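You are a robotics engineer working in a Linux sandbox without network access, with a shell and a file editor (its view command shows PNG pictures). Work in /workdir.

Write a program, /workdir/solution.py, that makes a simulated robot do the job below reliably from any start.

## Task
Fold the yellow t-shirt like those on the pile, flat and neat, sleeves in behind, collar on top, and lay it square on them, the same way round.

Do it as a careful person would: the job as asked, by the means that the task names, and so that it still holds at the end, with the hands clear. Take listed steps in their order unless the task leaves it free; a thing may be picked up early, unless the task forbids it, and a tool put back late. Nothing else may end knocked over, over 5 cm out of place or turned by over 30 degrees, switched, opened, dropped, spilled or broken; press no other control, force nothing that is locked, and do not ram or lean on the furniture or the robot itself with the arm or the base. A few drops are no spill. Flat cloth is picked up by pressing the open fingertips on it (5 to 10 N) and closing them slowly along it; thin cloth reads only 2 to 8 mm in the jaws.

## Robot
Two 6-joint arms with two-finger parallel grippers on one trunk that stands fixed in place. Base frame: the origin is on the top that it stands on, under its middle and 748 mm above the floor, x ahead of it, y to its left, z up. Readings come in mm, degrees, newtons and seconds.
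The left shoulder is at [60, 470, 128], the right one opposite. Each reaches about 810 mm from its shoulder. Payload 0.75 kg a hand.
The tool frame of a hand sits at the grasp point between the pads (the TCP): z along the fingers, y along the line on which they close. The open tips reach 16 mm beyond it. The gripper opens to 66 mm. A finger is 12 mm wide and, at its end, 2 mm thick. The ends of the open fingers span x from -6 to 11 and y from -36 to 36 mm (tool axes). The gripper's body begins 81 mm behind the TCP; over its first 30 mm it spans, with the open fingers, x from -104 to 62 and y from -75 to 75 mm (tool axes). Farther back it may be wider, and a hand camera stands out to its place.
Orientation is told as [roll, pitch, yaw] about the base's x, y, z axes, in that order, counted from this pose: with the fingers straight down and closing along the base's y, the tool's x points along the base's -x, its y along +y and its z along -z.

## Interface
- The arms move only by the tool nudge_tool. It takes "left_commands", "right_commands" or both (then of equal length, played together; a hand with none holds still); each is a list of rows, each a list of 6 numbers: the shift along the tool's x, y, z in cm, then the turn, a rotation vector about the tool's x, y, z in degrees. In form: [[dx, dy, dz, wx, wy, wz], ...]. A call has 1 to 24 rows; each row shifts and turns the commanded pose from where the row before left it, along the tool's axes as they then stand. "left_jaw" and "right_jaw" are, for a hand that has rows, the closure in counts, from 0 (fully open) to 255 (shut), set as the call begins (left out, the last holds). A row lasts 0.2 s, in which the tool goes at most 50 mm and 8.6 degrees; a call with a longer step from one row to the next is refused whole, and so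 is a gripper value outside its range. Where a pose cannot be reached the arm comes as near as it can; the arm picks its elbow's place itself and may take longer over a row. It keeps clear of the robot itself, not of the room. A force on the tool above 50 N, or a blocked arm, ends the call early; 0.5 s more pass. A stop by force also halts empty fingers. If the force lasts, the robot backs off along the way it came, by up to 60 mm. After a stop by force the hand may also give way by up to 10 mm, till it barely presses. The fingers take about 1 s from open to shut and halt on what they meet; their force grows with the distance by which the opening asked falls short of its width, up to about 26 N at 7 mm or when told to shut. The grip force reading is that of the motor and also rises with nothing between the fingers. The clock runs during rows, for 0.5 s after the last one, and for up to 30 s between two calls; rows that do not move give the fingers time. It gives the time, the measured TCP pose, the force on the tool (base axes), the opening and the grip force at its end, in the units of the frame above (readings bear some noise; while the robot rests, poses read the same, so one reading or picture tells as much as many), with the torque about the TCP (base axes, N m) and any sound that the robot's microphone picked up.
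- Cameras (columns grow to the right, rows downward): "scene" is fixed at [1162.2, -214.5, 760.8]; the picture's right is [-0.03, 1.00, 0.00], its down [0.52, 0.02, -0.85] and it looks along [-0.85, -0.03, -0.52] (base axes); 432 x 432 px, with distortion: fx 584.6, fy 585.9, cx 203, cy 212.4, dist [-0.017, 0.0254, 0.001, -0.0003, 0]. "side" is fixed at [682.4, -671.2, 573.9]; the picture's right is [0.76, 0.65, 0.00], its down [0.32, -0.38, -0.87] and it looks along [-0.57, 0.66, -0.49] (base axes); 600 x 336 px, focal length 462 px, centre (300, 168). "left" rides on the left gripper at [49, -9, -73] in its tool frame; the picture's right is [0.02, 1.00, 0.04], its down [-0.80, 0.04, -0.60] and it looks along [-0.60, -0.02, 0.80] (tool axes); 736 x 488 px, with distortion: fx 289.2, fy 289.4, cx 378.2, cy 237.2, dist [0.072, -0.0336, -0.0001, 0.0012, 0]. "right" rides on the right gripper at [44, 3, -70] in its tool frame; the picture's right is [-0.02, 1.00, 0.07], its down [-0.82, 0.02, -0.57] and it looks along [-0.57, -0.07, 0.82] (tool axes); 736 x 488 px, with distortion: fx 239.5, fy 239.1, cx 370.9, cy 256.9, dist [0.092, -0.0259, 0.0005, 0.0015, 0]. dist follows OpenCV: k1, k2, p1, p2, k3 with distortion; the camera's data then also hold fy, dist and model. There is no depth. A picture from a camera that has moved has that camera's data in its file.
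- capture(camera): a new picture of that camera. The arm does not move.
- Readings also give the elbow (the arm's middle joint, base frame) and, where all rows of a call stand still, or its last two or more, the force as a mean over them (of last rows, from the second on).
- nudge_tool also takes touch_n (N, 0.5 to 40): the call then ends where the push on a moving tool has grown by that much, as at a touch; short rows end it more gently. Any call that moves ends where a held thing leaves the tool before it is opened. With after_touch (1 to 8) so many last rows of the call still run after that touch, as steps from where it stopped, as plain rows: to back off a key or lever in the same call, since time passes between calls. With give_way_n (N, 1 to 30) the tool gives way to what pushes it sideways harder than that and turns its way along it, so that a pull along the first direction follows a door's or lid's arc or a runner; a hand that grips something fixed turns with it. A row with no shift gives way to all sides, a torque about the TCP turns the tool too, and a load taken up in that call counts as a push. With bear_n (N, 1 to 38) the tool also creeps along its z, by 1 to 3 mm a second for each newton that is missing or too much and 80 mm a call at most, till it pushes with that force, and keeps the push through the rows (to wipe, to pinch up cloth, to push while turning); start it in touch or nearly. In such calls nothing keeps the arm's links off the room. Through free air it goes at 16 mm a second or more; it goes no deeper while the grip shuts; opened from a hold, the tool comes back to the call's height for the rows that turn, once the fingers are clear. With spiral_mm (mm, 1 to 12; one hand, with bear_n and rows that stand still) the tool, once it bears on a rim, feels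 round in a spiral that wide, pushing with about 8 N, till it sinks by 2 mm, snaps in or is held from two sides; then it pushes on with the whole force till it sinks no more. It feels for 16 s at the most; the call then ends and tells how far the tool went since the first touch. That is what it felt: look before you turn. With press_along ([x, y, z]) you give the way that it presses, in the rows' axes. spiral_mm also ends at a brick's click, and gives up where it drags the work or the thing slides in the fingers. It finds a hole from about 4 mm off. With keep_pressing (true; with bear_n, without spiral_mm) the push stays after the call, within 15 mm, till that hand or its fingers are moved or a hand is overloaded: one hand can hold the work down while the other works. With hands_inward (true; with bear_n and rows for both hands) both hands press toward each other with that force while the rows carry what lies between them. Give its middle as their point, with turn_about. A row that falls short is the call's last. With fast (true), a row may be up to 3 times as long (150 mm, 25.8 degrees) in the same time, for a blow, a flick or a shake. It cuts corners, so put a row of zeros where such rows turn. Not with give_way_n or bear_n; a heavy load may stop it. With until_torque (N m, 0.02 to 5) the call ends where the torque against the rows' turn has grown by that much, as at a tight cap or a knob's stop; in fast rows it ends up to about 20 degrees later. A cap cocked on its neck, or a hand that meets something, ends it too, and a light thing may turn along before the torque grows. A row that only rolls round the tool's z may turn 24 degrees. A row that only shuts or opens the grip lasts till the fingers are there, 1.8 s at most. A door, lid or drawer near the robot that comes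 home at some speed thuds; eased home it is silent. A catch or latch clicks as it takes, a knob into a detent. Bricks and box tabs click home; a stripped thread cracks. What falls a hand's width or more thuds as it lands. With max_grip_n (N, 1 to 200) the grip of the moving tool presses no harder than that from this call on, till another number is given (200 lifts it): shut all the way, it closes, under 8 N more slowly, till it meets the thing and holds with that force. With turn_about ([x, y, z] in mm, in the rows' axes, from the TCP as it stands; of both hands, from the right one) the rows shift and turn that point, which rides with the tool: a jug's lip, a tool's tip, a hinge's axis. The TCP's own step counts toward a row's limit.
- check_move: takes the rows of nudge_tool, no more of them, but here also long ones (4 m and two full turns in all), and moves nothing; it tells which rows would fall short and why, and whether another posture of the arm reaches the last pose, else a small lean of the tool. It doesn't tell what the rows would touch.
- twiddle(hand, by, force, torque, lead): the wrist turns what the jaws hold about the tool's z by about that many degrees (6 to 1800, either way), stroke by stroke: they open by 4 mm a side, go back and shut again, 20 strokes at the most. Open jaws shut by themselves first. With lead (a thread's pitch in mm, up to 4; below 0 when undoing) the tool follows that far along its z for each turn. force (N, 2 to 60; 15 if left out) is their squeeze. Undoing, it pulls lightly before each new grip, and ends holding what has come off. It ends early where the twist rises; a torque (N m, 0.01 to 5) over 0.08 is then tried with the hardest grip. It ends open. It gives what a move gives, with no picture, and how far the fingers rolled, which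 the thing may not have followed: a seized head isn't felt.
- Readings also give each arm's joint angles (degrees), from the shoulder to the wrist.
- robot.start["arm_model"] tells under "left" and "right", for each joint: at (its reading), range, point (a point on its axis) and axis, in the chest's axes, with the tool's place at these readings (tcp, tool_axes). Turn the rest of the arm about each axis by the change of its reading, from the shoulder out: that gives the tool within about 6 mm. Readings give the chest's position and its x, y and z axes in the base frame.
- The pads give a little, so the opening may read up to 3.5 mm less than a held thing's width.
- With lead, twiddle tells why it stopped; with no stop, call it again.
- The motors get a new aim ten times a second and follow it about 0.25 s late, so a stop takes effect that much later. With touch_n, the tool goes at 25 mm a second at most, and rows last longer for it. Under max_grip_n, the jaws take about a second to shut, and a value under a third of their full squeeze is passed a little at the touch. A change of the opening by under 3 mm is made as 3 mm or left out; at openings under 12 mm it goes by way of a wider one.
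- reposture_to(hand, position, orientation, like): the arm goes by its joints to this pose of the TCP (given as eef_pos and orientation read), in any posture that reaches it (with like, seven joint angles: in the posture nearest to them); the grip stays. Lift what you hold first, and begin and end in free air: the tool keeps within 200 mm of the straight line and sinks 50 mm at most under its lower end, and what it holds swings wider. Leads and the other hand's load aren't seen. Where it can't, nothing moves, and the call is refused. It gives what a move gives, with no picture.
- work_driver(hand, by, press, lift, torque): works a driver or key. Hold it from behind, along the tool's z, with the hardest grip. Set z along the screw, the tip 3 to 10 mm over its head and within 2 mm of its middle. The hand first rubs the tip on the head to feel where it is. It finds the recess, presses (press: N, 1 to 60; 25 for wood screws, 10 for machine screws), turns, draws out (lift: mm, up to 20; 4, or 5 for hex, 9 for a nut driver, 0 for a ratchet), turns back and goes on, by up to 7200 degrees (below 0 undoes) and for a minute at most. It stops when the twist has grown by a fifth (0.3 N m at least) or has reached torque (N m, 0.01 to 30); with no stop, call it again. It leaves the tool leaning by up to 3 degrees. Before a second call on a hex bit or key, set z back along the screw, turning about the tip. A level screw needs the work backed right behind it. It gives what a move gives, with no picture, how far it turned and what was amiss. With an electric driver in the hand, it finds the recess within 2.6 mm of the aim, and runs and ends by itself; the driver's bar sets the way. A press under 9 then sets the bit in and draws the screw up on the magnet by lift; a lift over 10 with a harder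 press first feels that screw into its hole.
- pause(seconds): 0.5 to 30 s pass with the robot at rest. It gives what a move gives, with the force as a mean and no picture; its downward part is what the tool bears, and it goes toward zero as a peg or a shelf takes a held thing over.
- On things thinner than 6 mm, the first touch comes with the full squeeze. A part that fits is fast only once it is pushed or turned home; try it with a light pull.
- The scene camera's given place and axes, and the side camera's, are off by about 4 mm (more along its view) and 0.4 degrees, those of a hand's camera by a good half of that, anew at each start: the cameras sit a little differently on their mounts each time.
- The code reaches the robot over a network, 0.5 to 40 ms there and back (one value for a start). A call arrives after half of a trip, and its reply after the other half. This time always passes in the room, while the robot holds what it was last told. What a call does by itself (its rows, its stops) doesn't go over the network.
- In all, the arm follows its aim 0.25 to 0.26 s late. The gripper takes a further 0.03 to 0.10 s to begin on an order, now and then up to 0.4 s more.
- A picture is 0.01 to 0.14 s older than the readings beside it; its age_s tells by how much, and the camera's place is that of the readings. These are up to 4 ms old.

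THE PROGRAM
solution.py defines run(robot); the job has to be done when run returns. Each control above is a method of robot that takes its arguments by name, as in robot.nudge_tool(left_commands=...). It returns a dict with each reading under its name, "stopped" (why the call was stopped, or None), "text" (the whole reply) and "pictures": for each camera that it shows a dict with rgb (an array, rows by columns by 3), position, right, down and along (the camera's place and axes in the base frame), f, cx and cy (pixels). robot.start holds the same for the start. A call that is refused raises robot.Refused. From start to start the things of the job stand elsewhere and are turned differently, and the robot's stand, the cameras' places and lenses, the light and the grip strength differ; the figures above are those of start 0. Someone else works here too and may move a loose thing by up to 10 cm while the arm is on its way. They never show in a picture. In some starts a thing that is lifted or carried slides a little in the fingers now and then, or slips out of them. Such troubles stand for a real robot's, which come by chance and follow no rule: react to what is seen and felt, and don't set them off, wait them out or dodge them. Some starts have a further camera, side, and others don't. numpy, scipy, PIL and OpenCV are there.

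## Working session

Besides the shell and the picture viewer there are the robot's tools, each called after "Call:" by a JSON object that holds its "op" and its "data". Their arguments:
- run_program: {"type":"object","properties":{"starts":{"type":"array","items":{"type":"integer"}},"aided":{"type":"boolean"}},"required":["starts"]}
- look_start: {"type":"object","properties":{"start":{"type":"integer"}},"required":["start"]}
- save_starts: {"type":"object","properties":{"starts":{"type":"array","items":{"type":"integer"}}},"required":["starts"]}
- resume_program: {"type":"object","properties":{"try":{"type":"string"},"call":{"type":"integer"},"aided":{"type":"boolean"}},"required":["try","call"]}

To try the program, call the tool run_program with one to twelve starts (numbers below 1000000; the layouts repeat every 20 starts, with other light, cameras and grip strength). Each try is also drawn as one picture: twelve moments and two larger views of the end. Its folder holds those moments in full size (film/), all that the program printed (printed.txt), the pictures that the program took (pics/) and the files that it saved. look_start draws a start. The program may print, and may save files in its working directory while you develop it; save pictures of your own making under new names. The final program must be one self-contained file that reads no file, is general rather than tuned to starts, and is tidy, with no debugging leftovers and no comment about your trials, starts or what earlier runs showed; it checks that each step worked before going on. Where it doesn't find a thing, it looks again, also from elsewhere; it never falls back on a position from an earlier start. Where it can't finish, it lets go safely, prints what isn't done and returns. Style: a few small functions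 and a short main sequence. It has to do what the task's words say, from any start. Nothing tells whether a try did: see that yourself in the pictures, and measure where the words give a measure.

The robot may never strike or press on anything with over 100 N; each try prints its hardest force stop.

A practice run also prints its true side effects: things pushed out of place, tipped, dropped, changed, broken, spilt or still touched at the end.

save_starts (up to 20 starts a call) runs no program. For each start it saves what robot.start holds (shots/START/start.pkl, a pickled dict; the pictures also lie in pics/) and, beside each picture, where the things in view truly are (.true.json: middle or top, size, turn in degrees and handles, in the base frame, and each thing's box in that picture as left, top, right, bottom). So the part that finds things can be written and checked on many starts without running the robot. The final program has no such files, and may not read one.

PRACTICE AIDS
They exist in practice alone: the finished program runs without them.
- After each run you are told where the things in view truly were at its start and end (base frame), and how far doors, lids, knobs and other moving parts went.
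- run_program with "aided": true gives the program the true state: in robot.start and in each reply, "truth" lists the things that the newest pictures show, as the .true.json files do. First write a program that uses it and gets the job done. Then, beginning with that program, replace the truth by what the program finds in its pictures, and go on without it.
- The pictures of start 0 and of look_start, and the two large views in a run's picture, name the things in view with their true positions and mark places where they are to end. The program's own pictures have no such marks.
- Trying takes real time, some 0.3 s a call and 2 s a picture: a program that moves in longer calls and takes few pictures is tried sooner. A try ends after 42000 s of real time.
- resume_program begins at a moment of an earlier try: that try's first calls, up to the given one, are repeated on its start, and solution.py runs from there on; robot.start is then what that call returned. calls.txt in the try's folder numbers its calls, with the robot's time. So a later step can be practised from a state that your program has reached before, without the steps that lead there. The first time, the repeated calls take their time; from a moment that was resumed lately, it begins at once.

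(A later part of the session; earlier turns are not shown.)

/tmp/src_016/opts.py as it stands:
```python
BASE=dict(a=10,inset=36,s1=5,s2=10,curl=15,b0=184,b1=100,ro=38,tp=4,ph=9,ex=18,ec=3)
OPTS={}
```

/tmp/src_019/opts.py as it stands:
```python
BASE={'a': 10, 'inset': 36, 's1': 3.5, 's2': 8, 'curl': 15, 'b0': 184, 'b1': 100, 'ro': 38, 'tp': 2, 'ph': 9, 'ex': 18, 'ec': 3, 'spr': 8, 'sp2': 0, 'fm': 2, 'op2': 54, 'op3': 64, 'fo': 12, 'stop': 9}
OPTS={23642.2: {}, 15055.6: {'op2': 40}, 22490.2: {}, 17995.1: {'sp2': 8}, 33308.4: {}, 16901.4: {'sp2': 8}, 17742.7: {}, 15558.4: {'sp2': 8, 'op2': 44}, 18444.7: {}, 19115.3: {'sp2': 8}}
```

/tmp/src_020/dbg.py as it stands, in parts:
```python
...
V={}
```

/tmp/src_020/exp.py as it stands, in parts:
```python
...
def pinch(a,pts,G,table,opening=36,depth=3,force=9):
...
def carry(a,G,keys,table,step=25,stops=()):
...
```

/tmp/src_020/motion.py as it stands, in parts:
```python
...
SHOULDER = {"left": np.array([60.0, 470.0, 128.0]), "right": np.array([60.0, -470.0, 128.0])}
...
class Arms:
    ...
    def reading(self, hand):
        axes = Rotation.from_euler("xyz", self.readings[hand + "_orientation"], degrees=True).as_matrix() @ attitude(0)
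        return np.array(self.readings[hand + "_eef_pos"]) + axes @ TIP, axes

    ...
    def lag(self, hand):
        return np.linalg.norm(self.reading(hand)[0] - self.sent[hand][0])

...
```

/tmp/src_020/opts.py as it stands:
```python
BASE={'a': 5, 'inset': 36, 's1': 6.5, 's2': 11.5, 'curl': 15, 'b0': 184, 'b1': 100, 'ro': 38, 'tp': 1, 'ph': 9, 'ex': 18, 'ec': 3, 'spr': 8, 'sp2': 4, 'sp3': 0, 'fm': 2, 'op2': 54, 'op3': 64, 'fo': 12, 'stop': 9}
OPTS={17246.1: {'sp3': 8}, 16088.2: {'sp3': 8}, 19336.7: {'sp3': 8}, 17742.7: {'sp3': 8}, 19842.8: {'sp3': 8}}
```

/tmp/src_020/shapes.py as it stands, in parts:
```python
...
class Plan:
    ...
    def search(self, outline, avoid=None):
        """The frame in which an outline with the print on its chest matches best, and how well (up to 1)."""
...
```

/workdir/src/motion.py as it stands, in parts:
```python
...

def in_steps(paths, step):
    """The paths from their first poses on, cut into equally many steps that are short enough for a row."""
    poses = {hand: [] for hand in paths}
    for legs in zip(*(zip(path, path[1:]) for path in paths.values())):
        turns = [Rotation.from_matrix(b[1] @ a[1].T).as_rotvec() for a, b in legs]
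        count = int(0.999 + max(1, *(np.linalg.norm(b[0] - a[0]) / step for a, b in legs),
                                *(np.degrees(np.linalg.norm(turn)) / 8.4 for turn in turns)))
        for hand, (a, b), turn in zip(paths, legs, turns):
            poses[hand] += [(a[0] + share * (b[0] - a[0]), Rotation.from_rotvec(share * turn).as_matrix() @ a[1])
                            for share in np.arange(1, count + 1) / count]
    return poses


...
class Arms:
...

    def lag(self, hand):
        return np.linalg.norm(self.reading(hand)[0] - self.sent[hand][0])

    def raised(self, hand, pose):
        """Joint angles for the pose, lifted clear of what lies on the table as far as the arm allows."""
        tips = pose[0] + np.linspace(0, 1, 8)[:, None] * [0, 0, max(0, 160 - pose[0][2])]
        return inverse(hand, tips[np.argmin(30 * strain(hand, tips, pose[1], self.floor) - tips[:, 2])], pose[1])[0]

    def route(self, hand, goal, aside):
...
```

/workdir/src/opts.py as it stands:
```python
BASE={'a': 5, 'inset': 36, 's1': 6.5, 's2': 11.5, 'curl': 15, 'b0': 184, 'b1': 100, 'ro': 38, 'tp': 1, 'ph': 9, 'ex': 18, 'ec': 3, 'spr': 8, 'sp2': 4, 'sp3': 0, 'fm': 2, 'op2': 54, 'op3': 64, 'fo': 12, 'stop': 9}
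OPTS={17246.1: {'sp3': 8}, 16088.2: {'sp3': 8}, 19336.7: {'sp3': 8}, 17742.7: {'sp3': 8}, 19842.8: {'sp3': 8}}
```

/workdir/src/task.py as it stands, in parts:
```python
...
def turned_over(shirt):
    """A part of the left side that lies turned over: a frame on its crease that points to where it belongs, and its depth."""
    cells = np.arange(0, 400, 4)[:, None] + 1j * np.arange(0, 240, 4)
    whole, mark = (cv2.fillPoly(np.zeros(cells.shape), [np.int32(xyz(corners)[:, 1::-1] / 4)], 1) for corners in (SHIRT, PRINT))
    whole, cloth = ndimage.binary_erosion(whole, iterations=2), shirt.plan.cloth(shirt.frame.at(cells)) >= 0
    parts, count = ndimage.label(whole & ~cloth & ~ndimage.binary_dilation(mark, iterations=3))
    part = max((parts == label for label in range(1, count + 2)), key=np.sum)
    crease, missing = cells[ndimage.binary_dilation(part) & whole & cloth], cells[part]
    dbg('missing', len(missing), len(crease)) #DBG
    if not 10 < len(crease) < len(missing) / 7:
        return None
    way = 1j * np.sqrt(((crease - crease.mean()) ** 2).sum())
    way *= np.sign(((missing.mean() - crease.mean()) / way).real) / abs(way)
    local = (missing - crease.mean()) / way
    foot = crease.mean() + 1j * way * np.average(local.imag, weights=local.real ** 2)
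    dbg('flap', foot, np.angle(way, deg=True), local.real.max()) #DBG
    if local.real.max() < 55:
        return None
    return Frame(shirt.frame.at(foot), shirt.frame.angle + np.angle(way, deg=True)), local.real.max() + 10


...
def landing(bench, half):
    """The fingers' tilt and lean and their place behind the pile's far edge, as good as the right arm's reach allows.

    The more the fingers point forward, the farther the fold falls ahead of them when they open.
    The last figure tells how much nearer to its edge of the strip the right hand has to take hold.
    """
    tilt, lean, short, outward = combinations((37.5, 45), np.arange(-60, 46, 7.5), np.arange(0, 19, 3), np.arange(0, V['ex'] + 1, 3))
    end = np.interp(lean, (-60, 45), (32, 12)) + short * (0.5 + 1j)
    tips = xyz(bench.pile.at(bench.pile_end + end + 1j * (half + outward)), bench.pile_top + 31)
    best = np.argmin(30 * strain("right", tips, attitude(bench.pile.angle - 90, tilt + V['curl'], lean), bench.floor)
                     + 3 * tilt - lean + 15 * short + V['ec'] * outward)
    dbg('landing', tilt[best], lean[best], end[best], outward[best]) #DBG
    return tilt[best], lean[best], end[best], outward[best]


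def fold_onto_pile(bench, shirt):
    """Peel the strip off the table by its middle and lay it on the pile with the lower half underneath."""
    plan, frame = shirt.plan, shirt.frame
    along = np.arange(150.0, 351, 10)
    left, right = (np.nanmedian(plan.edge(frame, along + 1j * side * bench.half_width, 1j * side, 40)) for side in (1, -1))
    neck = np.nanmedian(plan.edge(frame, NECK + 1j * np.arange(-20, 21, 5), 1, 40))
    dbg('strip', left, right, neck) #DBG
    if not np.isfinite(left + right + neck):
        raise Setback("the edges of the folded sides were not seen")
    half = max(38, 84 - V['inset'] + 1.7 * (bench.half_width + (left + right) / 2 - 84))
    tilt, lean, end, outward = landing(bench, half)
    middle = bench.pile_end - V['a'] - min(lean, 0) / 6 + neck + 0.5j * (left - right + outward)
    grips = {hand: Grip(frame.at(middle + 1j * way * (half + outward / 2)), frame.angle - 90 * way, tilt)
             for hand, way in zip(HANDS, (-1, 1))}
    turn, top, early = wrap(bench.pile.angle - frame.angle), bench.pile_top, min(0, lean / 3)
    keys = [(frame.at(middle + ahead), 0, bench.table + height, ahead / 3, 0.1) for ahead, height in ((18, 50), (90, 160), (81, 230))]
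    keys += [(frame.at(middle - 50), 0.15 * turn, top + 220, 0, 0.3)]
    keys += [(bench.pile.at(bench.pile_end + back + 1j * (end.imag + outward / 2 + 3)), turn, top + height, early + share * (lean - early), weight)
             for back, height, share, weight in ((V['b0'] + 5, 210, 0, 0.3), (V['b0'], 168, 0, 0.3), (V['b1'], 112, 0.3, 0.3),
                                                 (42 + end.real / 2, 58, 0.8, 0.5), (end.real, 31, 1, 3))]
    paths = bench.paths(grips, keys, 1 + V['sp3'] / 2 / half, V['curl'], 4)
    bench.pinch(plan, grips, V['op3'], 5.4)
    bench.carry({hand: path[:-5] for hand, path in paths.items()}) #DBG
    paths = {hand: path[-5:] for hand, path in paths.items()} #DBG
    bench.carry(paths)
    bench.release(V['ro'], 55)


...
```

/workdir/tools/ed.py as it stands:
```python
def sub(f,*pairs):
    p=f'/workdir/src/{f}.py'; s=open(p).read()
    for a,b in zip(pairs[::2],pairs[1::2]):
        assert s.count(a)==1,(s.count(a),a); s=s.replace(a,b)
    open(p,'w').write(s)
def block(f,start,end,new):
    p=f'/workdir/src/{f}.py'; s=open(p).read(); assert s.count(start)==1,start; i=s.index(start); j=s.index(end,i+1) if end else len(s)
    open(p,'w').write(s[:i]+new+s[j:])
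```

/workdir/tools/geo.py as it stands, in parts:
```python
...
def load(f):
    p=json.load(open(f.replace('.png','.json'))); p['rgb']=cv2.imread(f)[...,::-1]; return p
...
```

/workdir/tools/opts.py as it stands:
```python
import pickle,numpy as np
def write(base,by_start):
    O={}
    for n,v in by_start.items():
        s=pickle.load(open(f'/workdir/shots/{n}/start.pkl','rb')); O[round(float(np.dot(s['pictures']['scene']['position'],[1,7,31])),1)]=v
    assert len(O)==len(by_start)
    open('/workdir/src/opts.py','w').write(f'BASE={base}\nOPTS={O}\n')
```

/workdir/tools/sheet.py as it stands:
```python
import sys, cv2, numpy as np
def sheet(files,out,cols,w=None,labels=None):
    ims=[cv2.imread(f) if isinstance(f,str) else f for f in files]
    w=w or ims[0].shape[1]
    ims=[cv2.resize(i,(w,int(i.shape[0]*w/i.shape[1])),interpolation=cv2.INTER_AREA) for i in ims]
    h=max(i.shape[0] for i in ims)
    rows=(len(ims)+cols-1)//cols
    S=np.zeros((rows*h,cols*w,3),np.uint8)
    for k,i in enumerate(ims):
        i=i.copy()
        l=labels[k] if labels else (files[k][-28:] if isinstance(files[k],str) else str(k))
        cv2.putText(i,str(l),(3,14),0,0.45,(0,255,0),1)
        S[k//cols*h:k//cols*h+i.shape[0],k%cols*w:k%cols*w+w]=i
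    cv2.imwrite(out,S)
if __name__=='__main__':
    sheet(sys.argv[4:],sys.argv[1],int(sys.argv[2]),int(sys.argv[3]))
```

```bash
cd /workdir && for s in 188 228 210 238 193 199; do echo "== $s"; tac runs/020_start$s/log.txt | awk '/^strip/{print; exit} {print}' | tac | grep -vE 'leans|^gaps|^END|^print' | head -16 | cut -c1-190 | sed 's/  */ /g'; done
```

```text
== 188
strip 0.50 0.50 -5.5
landing 37.5 7.5 (19,0) 0
travel [26 36 36 34 44 44 34 44 79 42 52 87]
[669] t250.1 l [299 -94 148] e [-2 1 1] 1 Fz -1.5 w 66.0 | r [ 418 -209 187] e [0 0 2] 0 Fz -2.2 w 65.8 | 
[671] t252.0 l [ 319 -128 45] e [-1 -1 6] 0 Fz 1.8 w 66.0 | r [ 398 -152 45] e [2 3 7] 1 Fz 1.7 w 65.8 | 
close look 0.09 {left:[(319,-128) -16.7 37.5] right:[(398,-152) -196.7 37.5]}
[674] t254.5 l [ 319 -128 45] e [-1 -2 6] 0 Fz 2.2 w 66.0 | r [ 398 -152 45] e [2 2 6] 1 Fz 1.6 w 65.8 | 
[694] t256.8 l [ 319 -128 -14] e [ 0 -5 18] 2 Fz 8.8 w 62.9 | r [ 398 -152 -10] e [ 2 4 12] 1 Fz 11.3 w 62.9 | 
[706] t257.5 l [ 319 -128 -17] e [ 0 -5 22] 2 Fz 12.1 w 62.9 | r [ 398 -152 -11] e [ 3 4 13] 1 Fz 12.2 w 62.7 | 
[787] t261.7 l [ 319 -128 -17] e [ 3 -6 22] 2 Fz 10.8 w 5.2 | r [ 398 -152 -11] e [ 3 5 13] 1 Fz 12.2 w 6.8 | 
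[856] t265.7 l [ 319 -128 -17] e [ 3 -6 23] 2 Fz 1.1 w 65.5 | 
[874] t266.4 l [ 319 -128 -17] e [ 3 -6 21] 2 Fz 11.5 w 65.3 | 
[890] t267.1 l [ 319 -128 -21] e [ 3 -6 25] 2 Fz 13.7 w 65.3 | 
[965] t270.8 l [ 319 -128 -21] e [ 5 -8 25] 3 Fz 12.1 w 7.0 | 
[1058] t276.2 l [284 -31 269] e [ 2 -1 -7] 1 Fz 0.4 w 6.0 | r [362 -76 269] e [ 2 4 -9] 1 Fz 2.2 w 6.5 | 
[1128] t280.5 l [ 82 192 201] e [-3 0 3] 1 Fz -0.4 w 5.2 | r [125 113 201] e [-5 -2 -2] 1 Fz -1.5 w 6.2 | 
== 228
strip -1.50 -1.50 -5.5
landing 37.5 7.5 (19,0) 0
travel [22 32 32 30 40 40 30 40 58 38 48 66]
[658] t253.3 l [271 -98 151] e [-1 2 1] 0 Fz -0.9 w 66.0 | r [ 394 -213 184] e [-1 -2 2] 1 Fz -2.1 w 65.8 | 
[660] t255.4 l [ 293 -131 48] e [ 0 -2 5] 0 Fz 0.6 w 66.0 | r [ 372 -157 48] e [2 2 6] 1 Fz 1.3 w 65.8 | 
close look 0.05 {left:[(293,-131) -18.2 37.5] right:[(372,-157) -198.2 37.5]}
[663] t257.9 l [ 293 -131 48] e [ 1 -2 3] 0 Fz 1.7 w 66.0 | r [ 372 -157 48] e [2 2 6] 1 Fz 1.5 w 65.8 | 
[676] t260.2 l [ 293 -131 -11] e [ 3 -5 13] 1 Fz 8.7 w 62.2 | r [ 372 -157 -6] e [ 4 3 11] 1 Fz 8.7 w 62.9 | 
[686] t260.9 l [ 293 -131 -14] e [ 3 -5 17] 2 Fz 10.4 w 62.2 | r [ 372 -157 -9] e [ 4 3 13] 1 Fz 12.0 w 62.9 | 
[746] t264.7 l [ 293 -131 -14] e [ 6 -6 17] 2 Fz 11.0 w 6.2 | r [ 372 -157 -9] e [ 5 5 13] 2 Fz 13.7 w 6.5 | 
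[826] t270.0 l [267 -36 267] e [ 2 -2 -10] 1 Fz 0.7 w 5.5 | r [339 -79 267] e [ 3 2 -10] 1 Fz 1.8 w 6.2 | 
[908] t274.4 l [ 85 191 198] e [0 0 0] 1 Fz 1.7 w 5.3 | r [125 117 198] e [-2 -2 -7] 2 Fz -0.8 w 6.0 | 
 T {own_corners:[[110.0 102.0 59.0] [62.0 207.0 54.0] [93.0 136.0 76.0] [110.0 171.0 71.0]] neck:[42.0 165.0 31.0] top_z:215.0}
[972] t277.1 l [206 256 79] e [ 1 -2 3] 1 Fz 1.5 w 5.3 | r [246 183 79] e [-5 0 1] 1 Fz 2.7 w 6.2 | 
 T {own_corners:[[133.0 110.0 76.0] [79.0 222.0 70.0] [129.0 154.0 70.0] [130.0 186.0 59.0]] neck:[68.0 178.0 62.0] top_z:105.0}
[998] t278.6 l [206 256 83] e [ 0 0 -3] 0 Fz 1.1 w 38.4 | r [246 183 104] e [ 2 -2 -17] 2 Fz -2.4 w 38.2 | 
== 210
strip 1.50 1.50 -3.5
landing 37.5 45.0 (12,0) 0
travel [9 19 19 17 27 27 17 27 46 25 35 54]
[665] t238.2 l [ 237 -137 117] e [-1 -2 0] 0 Fz 1.0 w 66.0 | r [ 340 -234 173] e [ 2 -1 0] 1 Fz -1.8 w 66.0 | 
[666] t239.8 l [ 241 -164 45] e [ 0 -4 6] 1 Fz 1.4 w 66.0 | r [ 322 -199 45] e [1 0 4] 1 Fz 1.8 w 66.0 | 
close look 0.04 {left:[(241,-164) -23.8 37.5] right:[(322,-199) -203.8 37.5]}
[669] t242.2 l [ 241 -164 45] e [ 0 -4 6] 1 Fz 2.3 w 66.0 | r [ 322 -199 45] e [1 0 3] 1 Fz 1.3 w 66.0 | 
[684] t244.5 l [ 241 -164 -14] e [ 2 -8 17] 2 Fz 10.1 w 62.0 | r [ 322 -199 -8] e [4 2 6] 1 Fz 5.9 w 63.5 | 
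[694] t245.2 l [ 241 -164 -16] e [ 2 -8 19] 2 Fz 12.7 w 62.0 | r [ 322 -199 -11] e [4 3 9] 1 Fz 11.7 w 63.5 | 
[822] t252.3 l [ 241 -164 -16] e [ 5 -7 19] 2 Fz 11.6 w 7.5 | r [ 322 -199 -11] e [4 4 9] 1 Fz 10.8 w 8.2 | 
[911] t257.8 l [257 -51 274] e [ 3 -3 -9] 1 Fz 0.2 w 6.8 | r [ 313 -119 274] e [ 5 1 -8] 1 Fz 0.2 w 7.8 | 
[1006] t263.3 l [240 250 195] e [-4 3 -1] 1 Fz -0.8 w 6.8 | r [193 175 195] e [ 6 3 -22] 2 Fz 0.8 w 7.2 | 
[1017] t264.0 l [252 242 186] e [-4 3 1] 1 Fz -1.1 w 6.8 | r [204 168 186] e [ 8 2 -20] 2 Fz -1.1 w 7.2 | 
 T {own_corners:[[137.0 193.0 25.0] [197.0 281.0 49.0] [193.0 236.0 72.0] [202.0 244.0 55.0]] neck:[171.0 279.0 38.0] top_z:202.0}
[1053] t266.3 l [350 179 86] e [-2 1 -2] 1 Fz 0.4 w 6.8 | r [302 105 86] e [6 0 1] 1 Fz 1.0 w 7.2 | 
 T {own_corners:[[154.0 165.0 63.0] [219.0 264.0 71.0] [228.0 201.0 75.0] [211.0 217.0 60.0]] neck:[199.0 244.0 62.0] top_z:103.0}
== 238
strip 0.50 0.50 -10.5
landing 37.5 -30.0 (26,0) 0
travel [12 22 22 20 30 30 20 30 41 68 38 49]
[681] t260.3 l [219 -79 189] e [-4 1 3] 1 Fz 0.3 w 65.4 | r [ 352 -188 183] e [-1 -1 0] 0 Fz -1.9 w 65.8 | 
[683] t262.5 l [ 233 -115 45] e [-3 -1 5] 1 Fz 0.4 w 65.4 | r [ 318 -131 45] e [2 3 6] 1 Fz 0.9 w 65.8 | 
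close look 0.03 {left:[(233,-115) -10.9 37.5] right:[(318,-131) -190.9 37.5]}
[686] t265.1 l [ 233 -115 45] e [-3 0 4] 0 Fz -0.7 w 65.4 | r [ 318 -131 45] e [2 3 5] 1 Fz 1.3 w 65.8 | 
[700] t267.3 l [ 233 -115 -13] e [ 0 -3 14] 1 Fz 7.0 w 62.7 | r [ 318 -131 -9] e [ 3 4 10] 1 Fz 13.4 w 63.1 | 
[708] t268.1 l [ 233 -115 -18] e [ 0 -4 19] 2 Fz 10.4 w 62.5 | r [ 318 -131 -8] e [3 4 9] 1 Fz 12.3 w 63.1 | 
[769] t272.0 l [ 233 -115 -18] e [ 3 -5 19] 2 Fz 9.1 w 6.9 | r [ 318 -131 -8] e [ 2 5 10] 1 Fz 11.7 w 7.0 | 
[854] t277.4 l [201 -7 264] e [ 2 -1 -5] 1 Fz 0.4 w 6.5 | r [288 -44 264] e [-1 5 -7] 1 Fz 1.7 w 6.8 | 
[915] t281.0 l [ 88 210 195] e [-2 -1 0] 1 Fz 0.7 w 6.4 | r [152 140 195] e [-6 -1 -5] 1 Fz -0.7 w 6.8 | 
 T {own_corners:[[115.0 143.0 53.0] [78.0 184.0 53.0] [91.0 157.0 82.0] [110.0 183.0 75.0]] neck:[63.0 171.0 44.0] top_z:213.0}
[980] t283.7 l [184 297 77] e [-1 -2 3] 1 Fz 2.7 w 6.2 | r [248 227 77] e [-7 1 -1] 1 Fz 2.8 w 6.8 | 
 T {own_corners:[[137.0 159.0 67.0] [94.0 202.0 72.0] [134.0 189.0 80.0] [130.0 208.0 63.0]] neck:[88.0 176.0 54.0] top_z:99.0}
[1008] t285.2 l [184 297 80] e [ 1 -1 1] 1 Fz -1.5 w 38.2 | r [248 227 105] e [ -1 0 -14] 1 Fz -1.5 w 37.7 | 
== 193
strip 0.50 0.50 -3.5
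landing 37.5 45.0 (12,0) 0
[643] t217.1 l [266 -49 188] e [-3 2 3] 1 Fz -2.1 w 65.9 | r [ 408 -148 137] e [ 3 -2 0] 1 Fz -2.3 w 65.5 | 
[644] t219.2 l [278 -85 44] e [ 2 -2 4] 0 Fz 0.5 w 65.9 | r [367 -87 44] e [ 3 -3 3] 1 Fz 1.8 w 65.5 | 
close look 0.03 {left:[(278,-85) -1.01 37.5] right:[(367,-87) -181.0 37.5]}
[647] t221.6 l [278 -85 44] e [ 1 -2 3] 0 Fz 1.1 w 65.9 | r [367 -87 44] e [ 3 -3 3] 1 Fz 1.4 w 65.5 | 
[660] t223.9 l [278 -85 -14] e [ 2 -4 12] 1 Fz 6.8 w 63.0 | r [367 -87 -11] e [ 4 -1 10] 1 Fz 9.5 w 62.6 | 
[668] t224.6 l [278 -85 -19] e [ 3 -5 16] 2 Fz 12.1 w 63.0 | r [367 -87 -13] e [ 4 -1 11] 1 Fz 15.1 w 62.6 | 
[715] t228.3 l [278 -85 -19] e [ 5 -4 16] 2 Fz 8.8 w 6.8 | r [367 -87 -13] e [ 4 1 11] 1 Fz 13.4 w 6.8 | 
[792] t233.6 l [235 10 268] e [-1 0 -3] 1 Fz 1.1 w 6.5 | r [318 -21 268] e [ 2 2 -11] 1 Fz 2.2 w 6.5 | 
[874] t238.7 l [ 56 227 180] e [-3 -2 1] 1 Fz 0.7 w 6.5 | r [ 85 143 180] e [ 0 -3 -9] 2 Fz -0.2 w 6.5 | 
 T {own_corners:[[25.0 144.0 55.0] [32.0 203.0 57.0] [41.0 156.0 81.0] [39.0 196.0 65.0]] neck:[-1.00 177.0 54.0] top_z:203.0}
[950] t241.7 l [166 264 80] e [ 1 -1 4] 1 Fz 1.6 w 6.5 | r [195 180 80] e [ 0 -4 -7] 1 Fz 0.0 w 6.5 | 
 T {own_corners:[[49.0 144.0 63.0] [44.0 211.0 68.0] [89.0 171.0 77.0] [59.0 204.0 71.0]] neck:[26.0 194.0 63.0] top_z:103.0}
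[978] t243.0 l [166 264 84] e [-1 -1 1] 1 Fz -2.1 w 38.2 | r [195 180 104] e [ 1 -3 -17] 2 Fz -1.2 w 38.5 | 
[1001] t244.8 l [176 303 161] e [-5 -1 -2] 1 Fz -2.5 w 38.2 | r [228 146 171] e [ 2 -2 -28] 3 Fz -1.5 w 38.5 | 
== 199
strip -2.5 -6.5 -3.5
landing 45.0 -52.5 (31,0) 15
[600] t198.0 l [264 -56 191] e [-3 2 2] 1 Fz -1.9 w 65.7 | r [ 366 -152 149] e [1 0 1] 1 Fz -0.6 w 66.0 | 
[601] t199.9 l [232 -95 53] e [-1 2 8] 0 Fz 1.1 w 65.7 | r [323 -94 53] e [4 1 4] 1 Fz 1.5 w 66.0 | 
close look 0.04 {left:[(232,-95) 0.67 45.0] right:[(323,-94) -179.3 45.0]}
[604] t202.4 l [232 -95 53] e [-1 2 6] 0 Fz 0.5 w 65.7 | r [323 -94 53] e [4 1 4] 1 Fz 0.8 w 66.0 | 
[618] t204.7 l [232 -95 -4] e [ 1 -2 10] 1 Fz 6.2 w 62.7 | r [323 -94 -1] e [4 2 8] 1 Fz 6.2 w 63.3 | 
[626] t205.4 l [232 -95 -10] e [ 1 -3 15] 1 Fz 10.3 w 62.7 | r [323 -94 -5] e [ 4 2 12] 1 Fz 11.5 w 63.3 | 
[767] t212.5 l [232 -95 -10] e [ 3 -4 15] 2 Fz 9.3 w 6.0 | r [323 -94 -5] e [ 4 3 12] 1 Fz 11.3 w 7.5 | 
[875] t217.8 l [245 24 273] e [-2 -1 -4] 1 Fz 0.4 w 5.1 | r [326 -17 273] e [ 2 1 -4] 1 Fz 0.6 w 6.9 | 
[968] t222.7 l [373 319 204] e [-3 0 3] 1 Fz 1.5 w 4.8 | r [359 229 204] e [ 1 -2 -3] 1 Fz -1.3 w 6.6 | 
 T {own_corners:[[340.0 245.0 62.0] [344.0 316.0 62.0] [330.0 270.0 82.0] [362.0 281.0 89.0]] neck:[322.0 287.0 48.0] top_z:225.0}
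[1012] t225.3 l [497 300 86] e [-4 -2 3] 1 Fz 1.9 w 4.8 | r [483 210 86] e [ 0 0 -1] 1 Fz 2.3 w 6.6 | 
 T {own_corners:[[353.0 226.0 79.0] [359.0 313.0 69.0] [376.0 249.0 82.0] [397.0 266.0 66.0]] neck:[347.0 268.0 71.0] top_z:108.0}
[1035] t226.7 l [497 300 98] e [-2 -2 -6] 1 Fz -2.2 w 37.8 | r [483 210 118] e [ 2 0 -21] 2 Fz -1.1 w 38.4 | 
[1053] t228.4 l [490 349 162] e [-2 -2 -7] 2 Fz -3.1 w 37.8 | r [460 163 175] e [ 0 3 -23] 2 Fz -2.7 w 38.4 | 
```

```bash
cd /workdir && cat > tools/wid.py <<'E'
import sys,glob,re,numpy as np
def nums(s): return np.array(list(map(float,re.findall(r'-?\d+\.?\d*|nan',s))))
for run in sys.argv[1:]:
  for d in sorted(glob.glob(f'/workdir/runs/{run}_*'),key=lambda d:int(re.findall(r'start(\d+)',d)[0])):
    try: L=open(d+'/log.txt').read().split('\n')
    except: continue
    E=[l for l in L if l.startswith('END')]; ed=[x for x in L if x.startswith('edges 2')]
    if not E or not ed: continue
    e=nums(E[-1]); cs=e[2:10].reshape(4,2); cs=cs[np.argsort(np.arctan2(cs[:,1],cs[:,0]))]; g=nums(ed[-1])[3:]; p=nums([x for x in L if x.startswith('pile')][-1])
    e0=nums(E[0]); c0=e0[2:10].reshape(4,2); c0=c0[np.argsort(np.arctan2(c0[:,1],c0[:,0]))]
    print(d[14:],L[0][4:].ljust(12),'pile',int(2*p[-2]),'strip',(g[:3]+g[3:]),'collar',int(c0[2,1]-c0[1,1]),int(cs[2,1]-cs[1,1]),'fold',int(cs[3,1]-cs[0,1]),*['%d,%d'%tuple(c) for c in cs],'neck %d,%d'%tuple(e[18:20]))
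E
python3 tools/wid.py 017 018 019 020; python3 - <<'E'
import json,glob
for n in (0,1,8,181,221):
    for f in glob.glob(f'/workdir/shots/{n}/pics/*scene.true.json'):
        T=json.load(open(f))['things']
        for t in T:
            if n==0 or 'folded' in t['name']: print(n,t)
E
```

```text
019_start181              pile 164 strip [165. 159. 167.] collar 176 179 fold 160 -120,-82 65,-97 78,82 -100,78 neck 79,-13
019_start182              pile 161 strip [161. 165. 167.] collar 181 182 fold 164 -95,-85 83,-99 80,83 -89,79 neck 91,-4
019_start188              pile 158 strip [159. 142. 146.] collar 123 129 fold 140 -96,-83 87,-93 89,36 -95,57 neck 95,-15
019_start190              pile 160 strip [147. 140. 151.] collar 167 180 fold 146 -86,-72 80,-100 86,80 -78,74 neck 92,-20
019_start193              pile 161 strip [158. 150. 158.] collar 152 156 fold 145 -106,-75 64,-80 72,76 -100,70 neck 79,-11
019_start195              pile 164 strip [170. 165. 168.] collar 180 184 fold 155 -108,-73 72,-101 86,83 -89,82 neck 95,-10
019_start198              pile 163 strip [158. 150. 157.] collar 161 164 fold 136 -102,-64 82,-98 93,66 -82,72 neck 91,-24
019_start201 op240        pile 162 strip [155. 153. 168.] collar 173 173 fold 150 -105,-73 70,-105 84,68 -94,77 neck 87,-20
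019_start208 sp28 op244   pile 160 strip [148. 144. 143.] collar 184 186 fold 140 -103,-78 73,-103 85,83 -98,62 neck 90,-9
019_start213 sp28         pile 162 strip [153. 152. 160.] collar 182 180 fold 145 -111,-73 75,-97 83,83 -92,72 neck 86,-23
019_start215 sp28         pile 162 strip [169. 166. 172.] collar 187 190 fold 157 -95,-75 74,-100 75,90 -93,82 neck 90,-5
019_start218 sp28         pile 161 strip [167. 155. 157.] collar 169 165 fold 151 -109,-75 66,-92 75,73 -95,76 neck 83,-15
020_start180              pile 161 strip [168. 167. 170.] collar 197 205 fold 148 -100,-81 76,-102 55,103 -104,67 neck 84,-7
020_start184              pile 163 strip [168. 166. 168.] collar 187 188 fold 162 -106,-78 75,-93 73,95 -93,84 neck 85,1
020_start186              pile 161 strip [169. 170. 171.] collar 182 185 fold 164 -98,-86 72,-94 66,91 -101,78 neck 83,6
020_start188 sp38         pile 159 strip [158. 159. 166.] collar 187 188 fold 161 -101,-83 55,-119 88,69 -72,78 neck 87,-33
020_start193              pile 162 strip [176. 163. 166.] collar 169 177 fold 157 -110,-75 62,-97 71,80 -92,82 neck 74,-23
020_start199              pile 164 strip [160. 152.  nan] collar 165 164 fold 135 -81,-71 83,-65 58,99 -102,64 neck 84,18
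020_start210              pile 160 strip [156. 158. 174.] collar 202 198 fold 150 -91,-78 72,-101 69,97 -89,72 neck 87,-15
020_start221 sp38         pile 162 strip [164. 155. 164.] collar 182 184 fold 153 -92,-75 69,-103 79,81 -87,78 neck 87,-11
020_start228              pile 163 strip [170. 160. 157.] collar 165 166 fold 153 -105,-79 65,-117 100,49 -91,74 neck 90,-38
020_start233 sp38         pile 163 strip [174. 162. 168.] collar 175 188 fold 155 -110,-81 58,-105 67,83 -92,74 neck 74,-17
020_start235 sp38         pile 166 strip [184. 184. 188.] collar 204 211 fold 178 -104,-95 70,-106 69,105 -94,83 neck 91,-6
020_start238 sp38         pile 161 strip [168. 163. 165.] collar 192 192 fold 151 -106,-74 56,-110 81,82 -84,77 neck 86,-22
0 {'name': 'yellow t-shirt', 'centre': [254.0, -188.0, -5.0], 'corners': [[56.0, -33.0, -7.0], [45.0, -334.0, -6.0], [369.0, -393.0, -7.0], [368.0, 31.0, -6.0]], 'top_z': 25.0, 'own_corners': [[56.0, -33.0, -7.0], [45.0, -334.0, -6.0], [375.0, -382.0, -7.0], [368.0, 31.0, -6.0]], 'lies_open': 0.99, 'neck': [427.0, -204.0, -4.0], 'box': [122, 241, 358, 376]}
0 {'name': 'folded yellow t-shirt', 'centre': [339.0, 184.0, 42.0], 'size': [180.0, 199.0, 20.0], 'yaw': 88.0, 'tilt': 0, 'foot_top_z': [32.0, 52.0], 'box': [383, 283, 434, 356]}
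0 {'name': 'folded yellow t-shirt', 'centre': [338.0, 179.0, 22.0], 'size': [180.0, 199.0, 20.0], 'yaw': 89.0, 'tilt': 0, 'foot_top_z': [9.0, 34.0], 'box': [378, 298, 434, 364]}
0 {'name': 'folded yellow t-shirt', 'centre': [343.0, 185.0, 1.0], 'size': [180.0, 199.0, 20.0], 'yaw': 86.0, 'tilt': 0, 'foot_top_z': [-11.0, 14.0], 'box': [382, 313, 434, 375]}
1 {'name': 'folded yellow t-shirt', 'centre': [168.0, 196.0, 42.0], 'size': [180.0, 199.0, 20.0], 'yaw': 132.0, 'tilt': 0, 'foot_top_z': [32.0, 52.0], 'box': [-10, 254, 39, 358]}
1 {'name': 'folded yellow t-shirt', 'centre': [171.0, 190.0, 22.0], 'size': [180.0, 199.0, 20.0], 'yaw': 133.0, 'tilt': 0, 'foot_top_z': [9.0, 34.0], 'box': [-10, 263, 47, 366]}
1 {'name': 'folded yellow t-shirt', 'centre': [170.0, 200.0, 1.0], 'size': [180.0, 199.0, 20.0], 'yaw': 131.0, 'tilt': 0, 'foot_top_z': [-11.0, 14.0], 'box': [-10, 273, 44, 372]}
8 {'name': 'folded yellow t-shirt', 'centre': [154.0, 187.0, 43.0], 'size': [180.0, 199.0, 20.0], 'yaw': 118.0, 'tilt': 0, 'foot_top_z': [33.0, 53.0], 'box': [253, 132, 368, 199]}
8 {'name': 'folded yellow t-shirt', 'centre': [156.0, 183.0, 22.0], 'size': [180.0, 199.0, 20.0], 'yaw': 119.0, 'tilt': 0, 'foot_top_z': [10.0, 34.0], 'box': [251, 150, 366, 210]}
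8 {'name': 'folded yellow t-shirt', 'centre': [159.0, 192.0, 2.0], 'size': [180.0, 199.0, 20.0], 'yaw': 117.0, 'tilt': 0, 'foot_top_z': [-11.0, 14.0], 'box': [254, 175, 368, 219]}
181 {'name': 'folded yellow t-shirt', 'centre': [168.0, 196.0, 42.0], 'size': [180.0, 199.0, 20.0], 'yaw': 132.0, 'tilt': 0, 'foot_top_z': [32.0, 52.0], 'box': [388, 294, 443, 429]}
181 {'name': 'folded yellow t-shirt', 'centre': [171.0, 190.0, 22.0], 'size': [180.0, 199.0, 20.0], 'yaw': 133.0, 'tilt': 0, 'foot_top_z': [9.0, 34.0], 'box': [380, 312, 443, 436]}
181 {'name': 'folded yellow t-shirt', 'centre': [170.0, 200.0, 1.0], 'size': [180.0, 199.0, 20.0], 'yaw': 131.0, 'tilt': 0, 'foot_top_z': [-11.0, 14.0], 'box': [385, 341, 443, 441]}
221 {'name': 'folded yellow t-shirt', 'centre': [168.0, 196.0, 42.0], 'size': [180.0, 199.0, 20.0], 'yaw': 132.0, 'tilt': 0, 'foot_top_z': [32.0, 52.0], 'box': [361, 229, 434, 314]}
221 {'name': 'folded yellow t-shirt', 'centre': [171.0, 190.0, 22.0], 'size': [180.0, 199.0, 20.0], 'yaw': 133.0, 'tilt': 0, 'foot_top_z': [9.0, 34.0], 'box': [356, 261, 434, 332]}
221 {'name': 'folded yellow t-shirt', 'centre': [170.0, 200.0, 1.0], 'size': [180.0, 199.0, 20.0], 'yaw': 131.0, 'tilt': 0, 'foot_top_z': [-11.0, 14.0], 'box': [360, 289, 434, 343]}
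```

```bash
cd /workdir && python3 tools/rep.py 020 end
```

```text
(no output)
```

View /workdir/view/b.png

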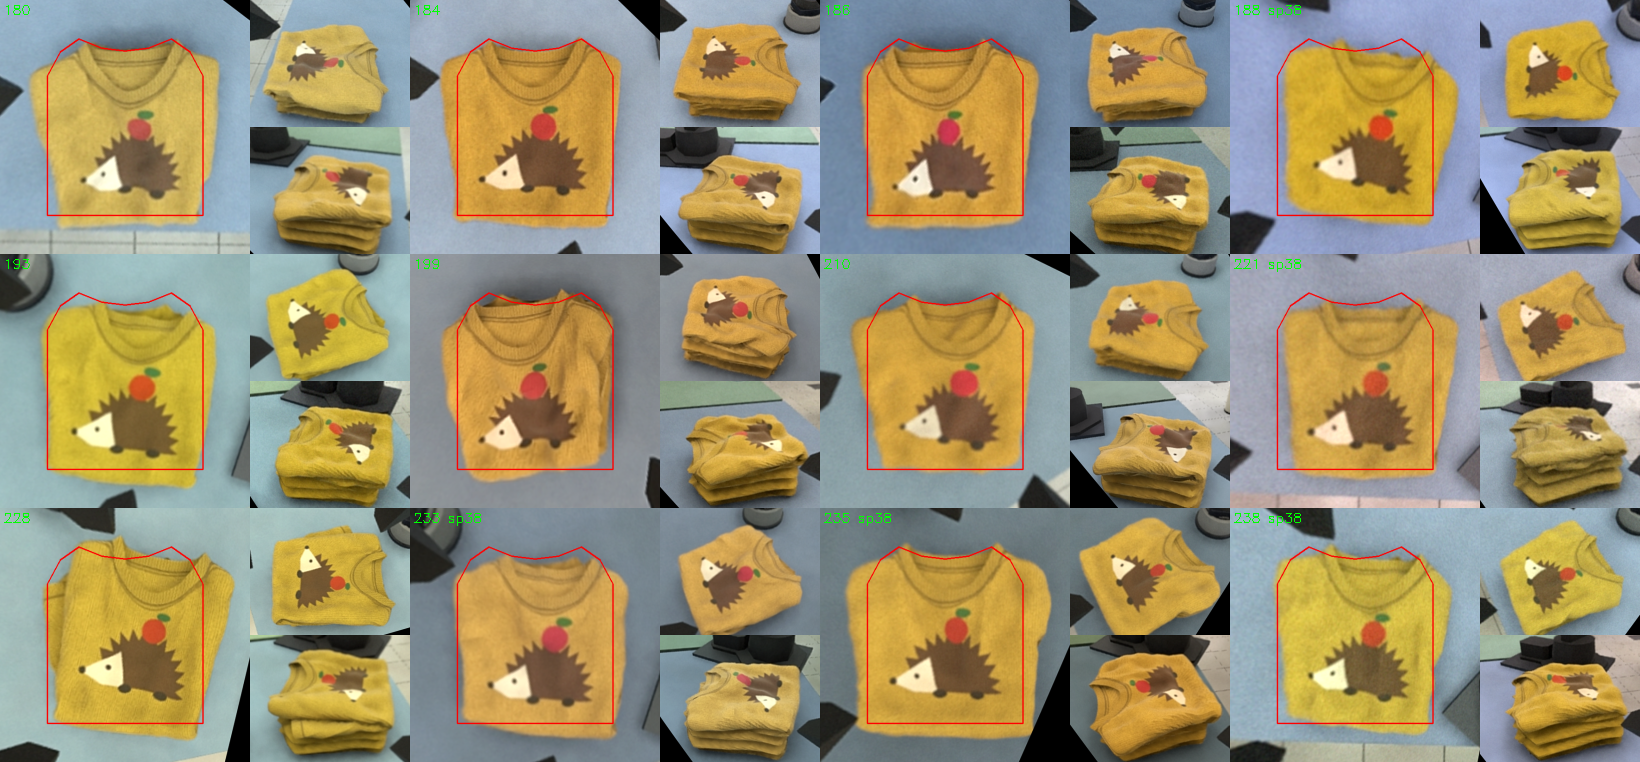

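```bash
cd /workdir && cat > tools/plag.py <<'E'
import sys,glob,re,numpy as np
def nums(s): return np.array(list(map(float,re.findall(r'-?\d+\.?\d*',s))))
def hands(l): return [(h,nums(a),nums(b)) for h,a,b in re.findall(r'([lr]) \[([^\]]*)\] e \[([^\]]*)\]',l)]
R={}
for run in sys.argv[1:]:
  for d in glob.glob(f'/workdir/runs/{run}_*'):
    L=open(d+'/log.txt').read().split('\n'); st=None
    for i,x in enumerate(L):
      if x.startswith('edges'): st=int(x.split()[1])
      if x.startswith('close'):
        ip=[k for k in range(i,min(i+9,len(L))) if re.search(r'w \d\.\d',L[k])]
        if not ip: continue
        for (h,p,e),(_,p0,e0) in zip(hands(L[ip[0]]),hands(L[ip[0]-1])):
          r=complex(*p[:2])-complex(60,470 if h=='l' else -470); R.setdefault((st,h),[]).append((abs(r),complex(*e[:2])/r*abs(r),complex(*e0[:2])/r*abs(r)))
for k in sorted(R):
  a=np.array(R[k]); print(k,len(a),'reach %.0f+-%.0f'%(a[:,0].real.mean(),a[:,0].real.std()),*['| rad %.1f+-%.1f tan %.1f+-%.1f'%(a[:,j].real.mean(),a[:,j].real.std(),a[:,j].imag.mean(),a[:,j].imag.std()) for j in (2,1)])
E
python3 tools/plag.py 019 020
```

```text
(0, 'l') 24 reach 633+-40 | rad 4.5+-1.7 tan 1.2+-1.3 | rad 5.5+-2.1 tan 1.2+-2.2
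(0, 'r') 24 reach 582+-50 | rad 4.9+-1.4 tan -1.5+-1.3 | rad 5.4+-1.6 tan -0.6+-2.7
(1, 'l') 24 reach 477+-32 | rad 4.0+-1.5 tan 0.8+-1.7 | rad 4.8+-1.9 tan -0.8+-2.1
(1, 'r') 24 reach 258+-30 | rad 3.7+-1.7 tan -2.2+-1.5 | rad 4.9+-1.7 tan -1.6+-1.7
(2, 'l') 24 reach 626+-23 | rad 4.6+-1.3 tan 1.1+-1.9 | rad 5.8+-1.3 tan 3.1+-1.6
(2, 'r') 24 reach 443+-38 | rad 3.2+-1.5 tan -1.4+-1.9 | rad 4.1+-1.7 tan -0.6+-1.8
```

```bash
cd /workdir && python3 - <<'E'
exec(open('tools/ed.py').read())
sub('motion','''    def lag(self, hand):
        return np.linalg.norm(self.reading(hand)[0] - self.sent[hand][0])
''','''    def lag(self, hand):
        return np.linalg.norm(self.reading(hand)[0] - self.sent[hand][0])

    def against_sag(self, hand, path):
        """The path, shifted to make up for what the hand now lacks, less and less toward its end."""
        lack = self.sent[hand][0] - self.reading(hand)[0]
        return [(tip + share * lack, axes) for (tip, axes), share in zip(path, 1 - np.linspace(0, 1, len(path)) ** 2)]
''','''def in_steps(''','''def drawn_in(hand, spot, distance):
    """The spot, moved toward the hand's shoulder."""
    reach = spot - complex(*SHOULDER[hand][:2])
    return spot - distance * reach / abs(reach)


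def in_steps(''')
sub('task','''    bench.pinch(plan, grips, V['op3'], 5.4)
    bench.carry({hand: path[:-5] for hand, path in paths.items()}) #DBG
    paths = {hand: path[-5:] for hand, path in paths.items()} #DBG
    bench.carry(paths)
''','''    hanging = max(index for index, (tip, _) in enumerate(paths["left"]) if tip[2] > top + 165)
    bench.pinch(plan, {hand: grip._replace(spot=drawn_in(hand, grip.spot, V['gv'])) for hand, grip in grips.items()}, V['op3'], 5.4)
    bench.carry({hand: path[:hanging + 1] for hand, path in paths.items()})
    bench.carry({hand: bench.arms.against_sag(hand, path[hanging:]) for hand, path in paths.items()})
''','(-60, 45), (32, 12))','(-60, 45), (32, 17))','len(missing) / 7','len(missing) / 5')
E
echo
```

```text
(no output)
```

Call:
{"op": "save_starts", "data": {"starts": [308,318,313,310,301]}}

```text
shots/308: start.pkl, pics/000_scene.true.json, pics/000_right.true.json, pics/000_left.true.json, pics/000_side.true.json
shots/318: start.pkl, pics/000_scene.true.json, pics/000_right.true.json, pics/000_left.true.json, pics/000_side.true.json
shots/313: start.pkl, pics/000_scene.true.json, pics/000_right.true.json, pics/000_left.true.json, pics/000_side.true.json
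shots/310: start.pkl, pics/000_scene.true.json, pics/000_right.true.json, pics/000_left.true.json, pics/000_side.true.json
shots/301: start.pkl, pics/000_scene.true.json, pics/000_right.true.json, pics/000_left.true.json, pics/000_side.true.json
```

```bash
cd /workdir && python3 - <<'E'
exec(open('tools/opts.py').read()); exec(open('src/opts.py').read())
BASE.update(sp3=7,tp=-1.5,gv=5)
write(BASE,{n:dict(gv=10) for n in (308,318,313,310,301)})
E
./build.sh && python3 tools/fake.py 310 && tail -32 /tmp/fake310/log.txt | grep -v leans | cut -c1-150 | head -20
```

```text
1007 solution.py
310 clock 292.2 cpu 14
strip 1.50 2.5 0.50
landing 37.5 45.0 (17,0) 0
[13] t209.0 l [ 209 -114  169] e [0 0 0] 0 Fz 0 w 66 | r [ 331 -254  177] e [0 0 0] 0 Fz 0 w 66 | 
[13] t210.9 l [ 210 -152   46] e [0 0 0] 0 Fz 0 w 66 | r [ 307 -210   46] e [0 0 0] 0 Fz 0 w 66 | 
close look 0.00 {left:[(210,-152) -21.7 37.5] right:[(307,-210) -201.7 37.5]}
[13] t213.2 l [ 210 -152   46] e [0 0 0] 0 Fz 0 w 64 | r [ 307 -210   46] e [0 0 0] 0 Fz 0 w 64 | 
[13] t214.9 l [ 210 -152  -13] e [0 0 0] 0 Fz 10.0 w 64 | r [ 307 -210   -6] e [0 0 0] 0 Fz 10.0 w 64 | 
[13] t217.2 l [ 210 -152  -13] e [0 0 0] 0 Fz 10.0 w 6 | r [ 307 -210   -6] e [0 0 0] 0 Fz 10.0 w 6 | 
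[13] t222.5 l [230 -42 269] e [0 0 0] 0 Fz 0 w 6 | r [ 307 -129  269] e [0 0 0] 0 Fz 0 w 6 | 
[13] t227.2 l [220 279 218] e [0 0 0] 0 Fz 0 w 6 | r [158 180 218] e [0 0 0] 0 Fz 0 w 6 | 
[13] t230.3 l [361 191  81] e [0 0 0] 0 Fz 0 w 6 | r [300  92  81] e [0 0 0] 0 Fz 0 w 6 | 
[13] t231.8 l [361 191  90] e [0 0 0] 0 Fz 0 w 38 | r [300  92 102] e [0 0 0] 0 Fz 0 w 38 | 
[13] t233.5 l [402 217 157] e [0 0 0] 0 Fz 0 w 38 | r [299  41 162] e [0 0 0] 0 Fz 0 w 38 | 
[13] t238.2 l [253 207 312] e [0 0 0] 0 Fz 0 w 66 | r [ 330 -520  280] e [0 0 0] 0 Fz 0 w 66 | 
[13] t243.5 l [252 215 183] e [0 0 0] 0 Fz 0 w 66 | r [ 330 -520  280] e [0 0 0] 0 Fz 0 w 66 | 
[13] t245.2 l [247 221 110] e [0 0 0] 0 Fz 0 w 66 | r [ 330 -520  280] e [0 0 0] 0 Fz 0 w 66 | 
[13] t250.5 l [253 189 110] e [0 0 0] 0 Fz 0 w 66 | 
[13] t255.8 l [273 157 110] e [0 0 0] 0 Fz 0 w 66 | 
[13] t261.1 l [317 130  85] e [0 0 0] 0 Fz 0 w 66 | 
[13] t262.0 l [317 130 110] e [0 0 0] 0 Fz 0 w 66 | 
```

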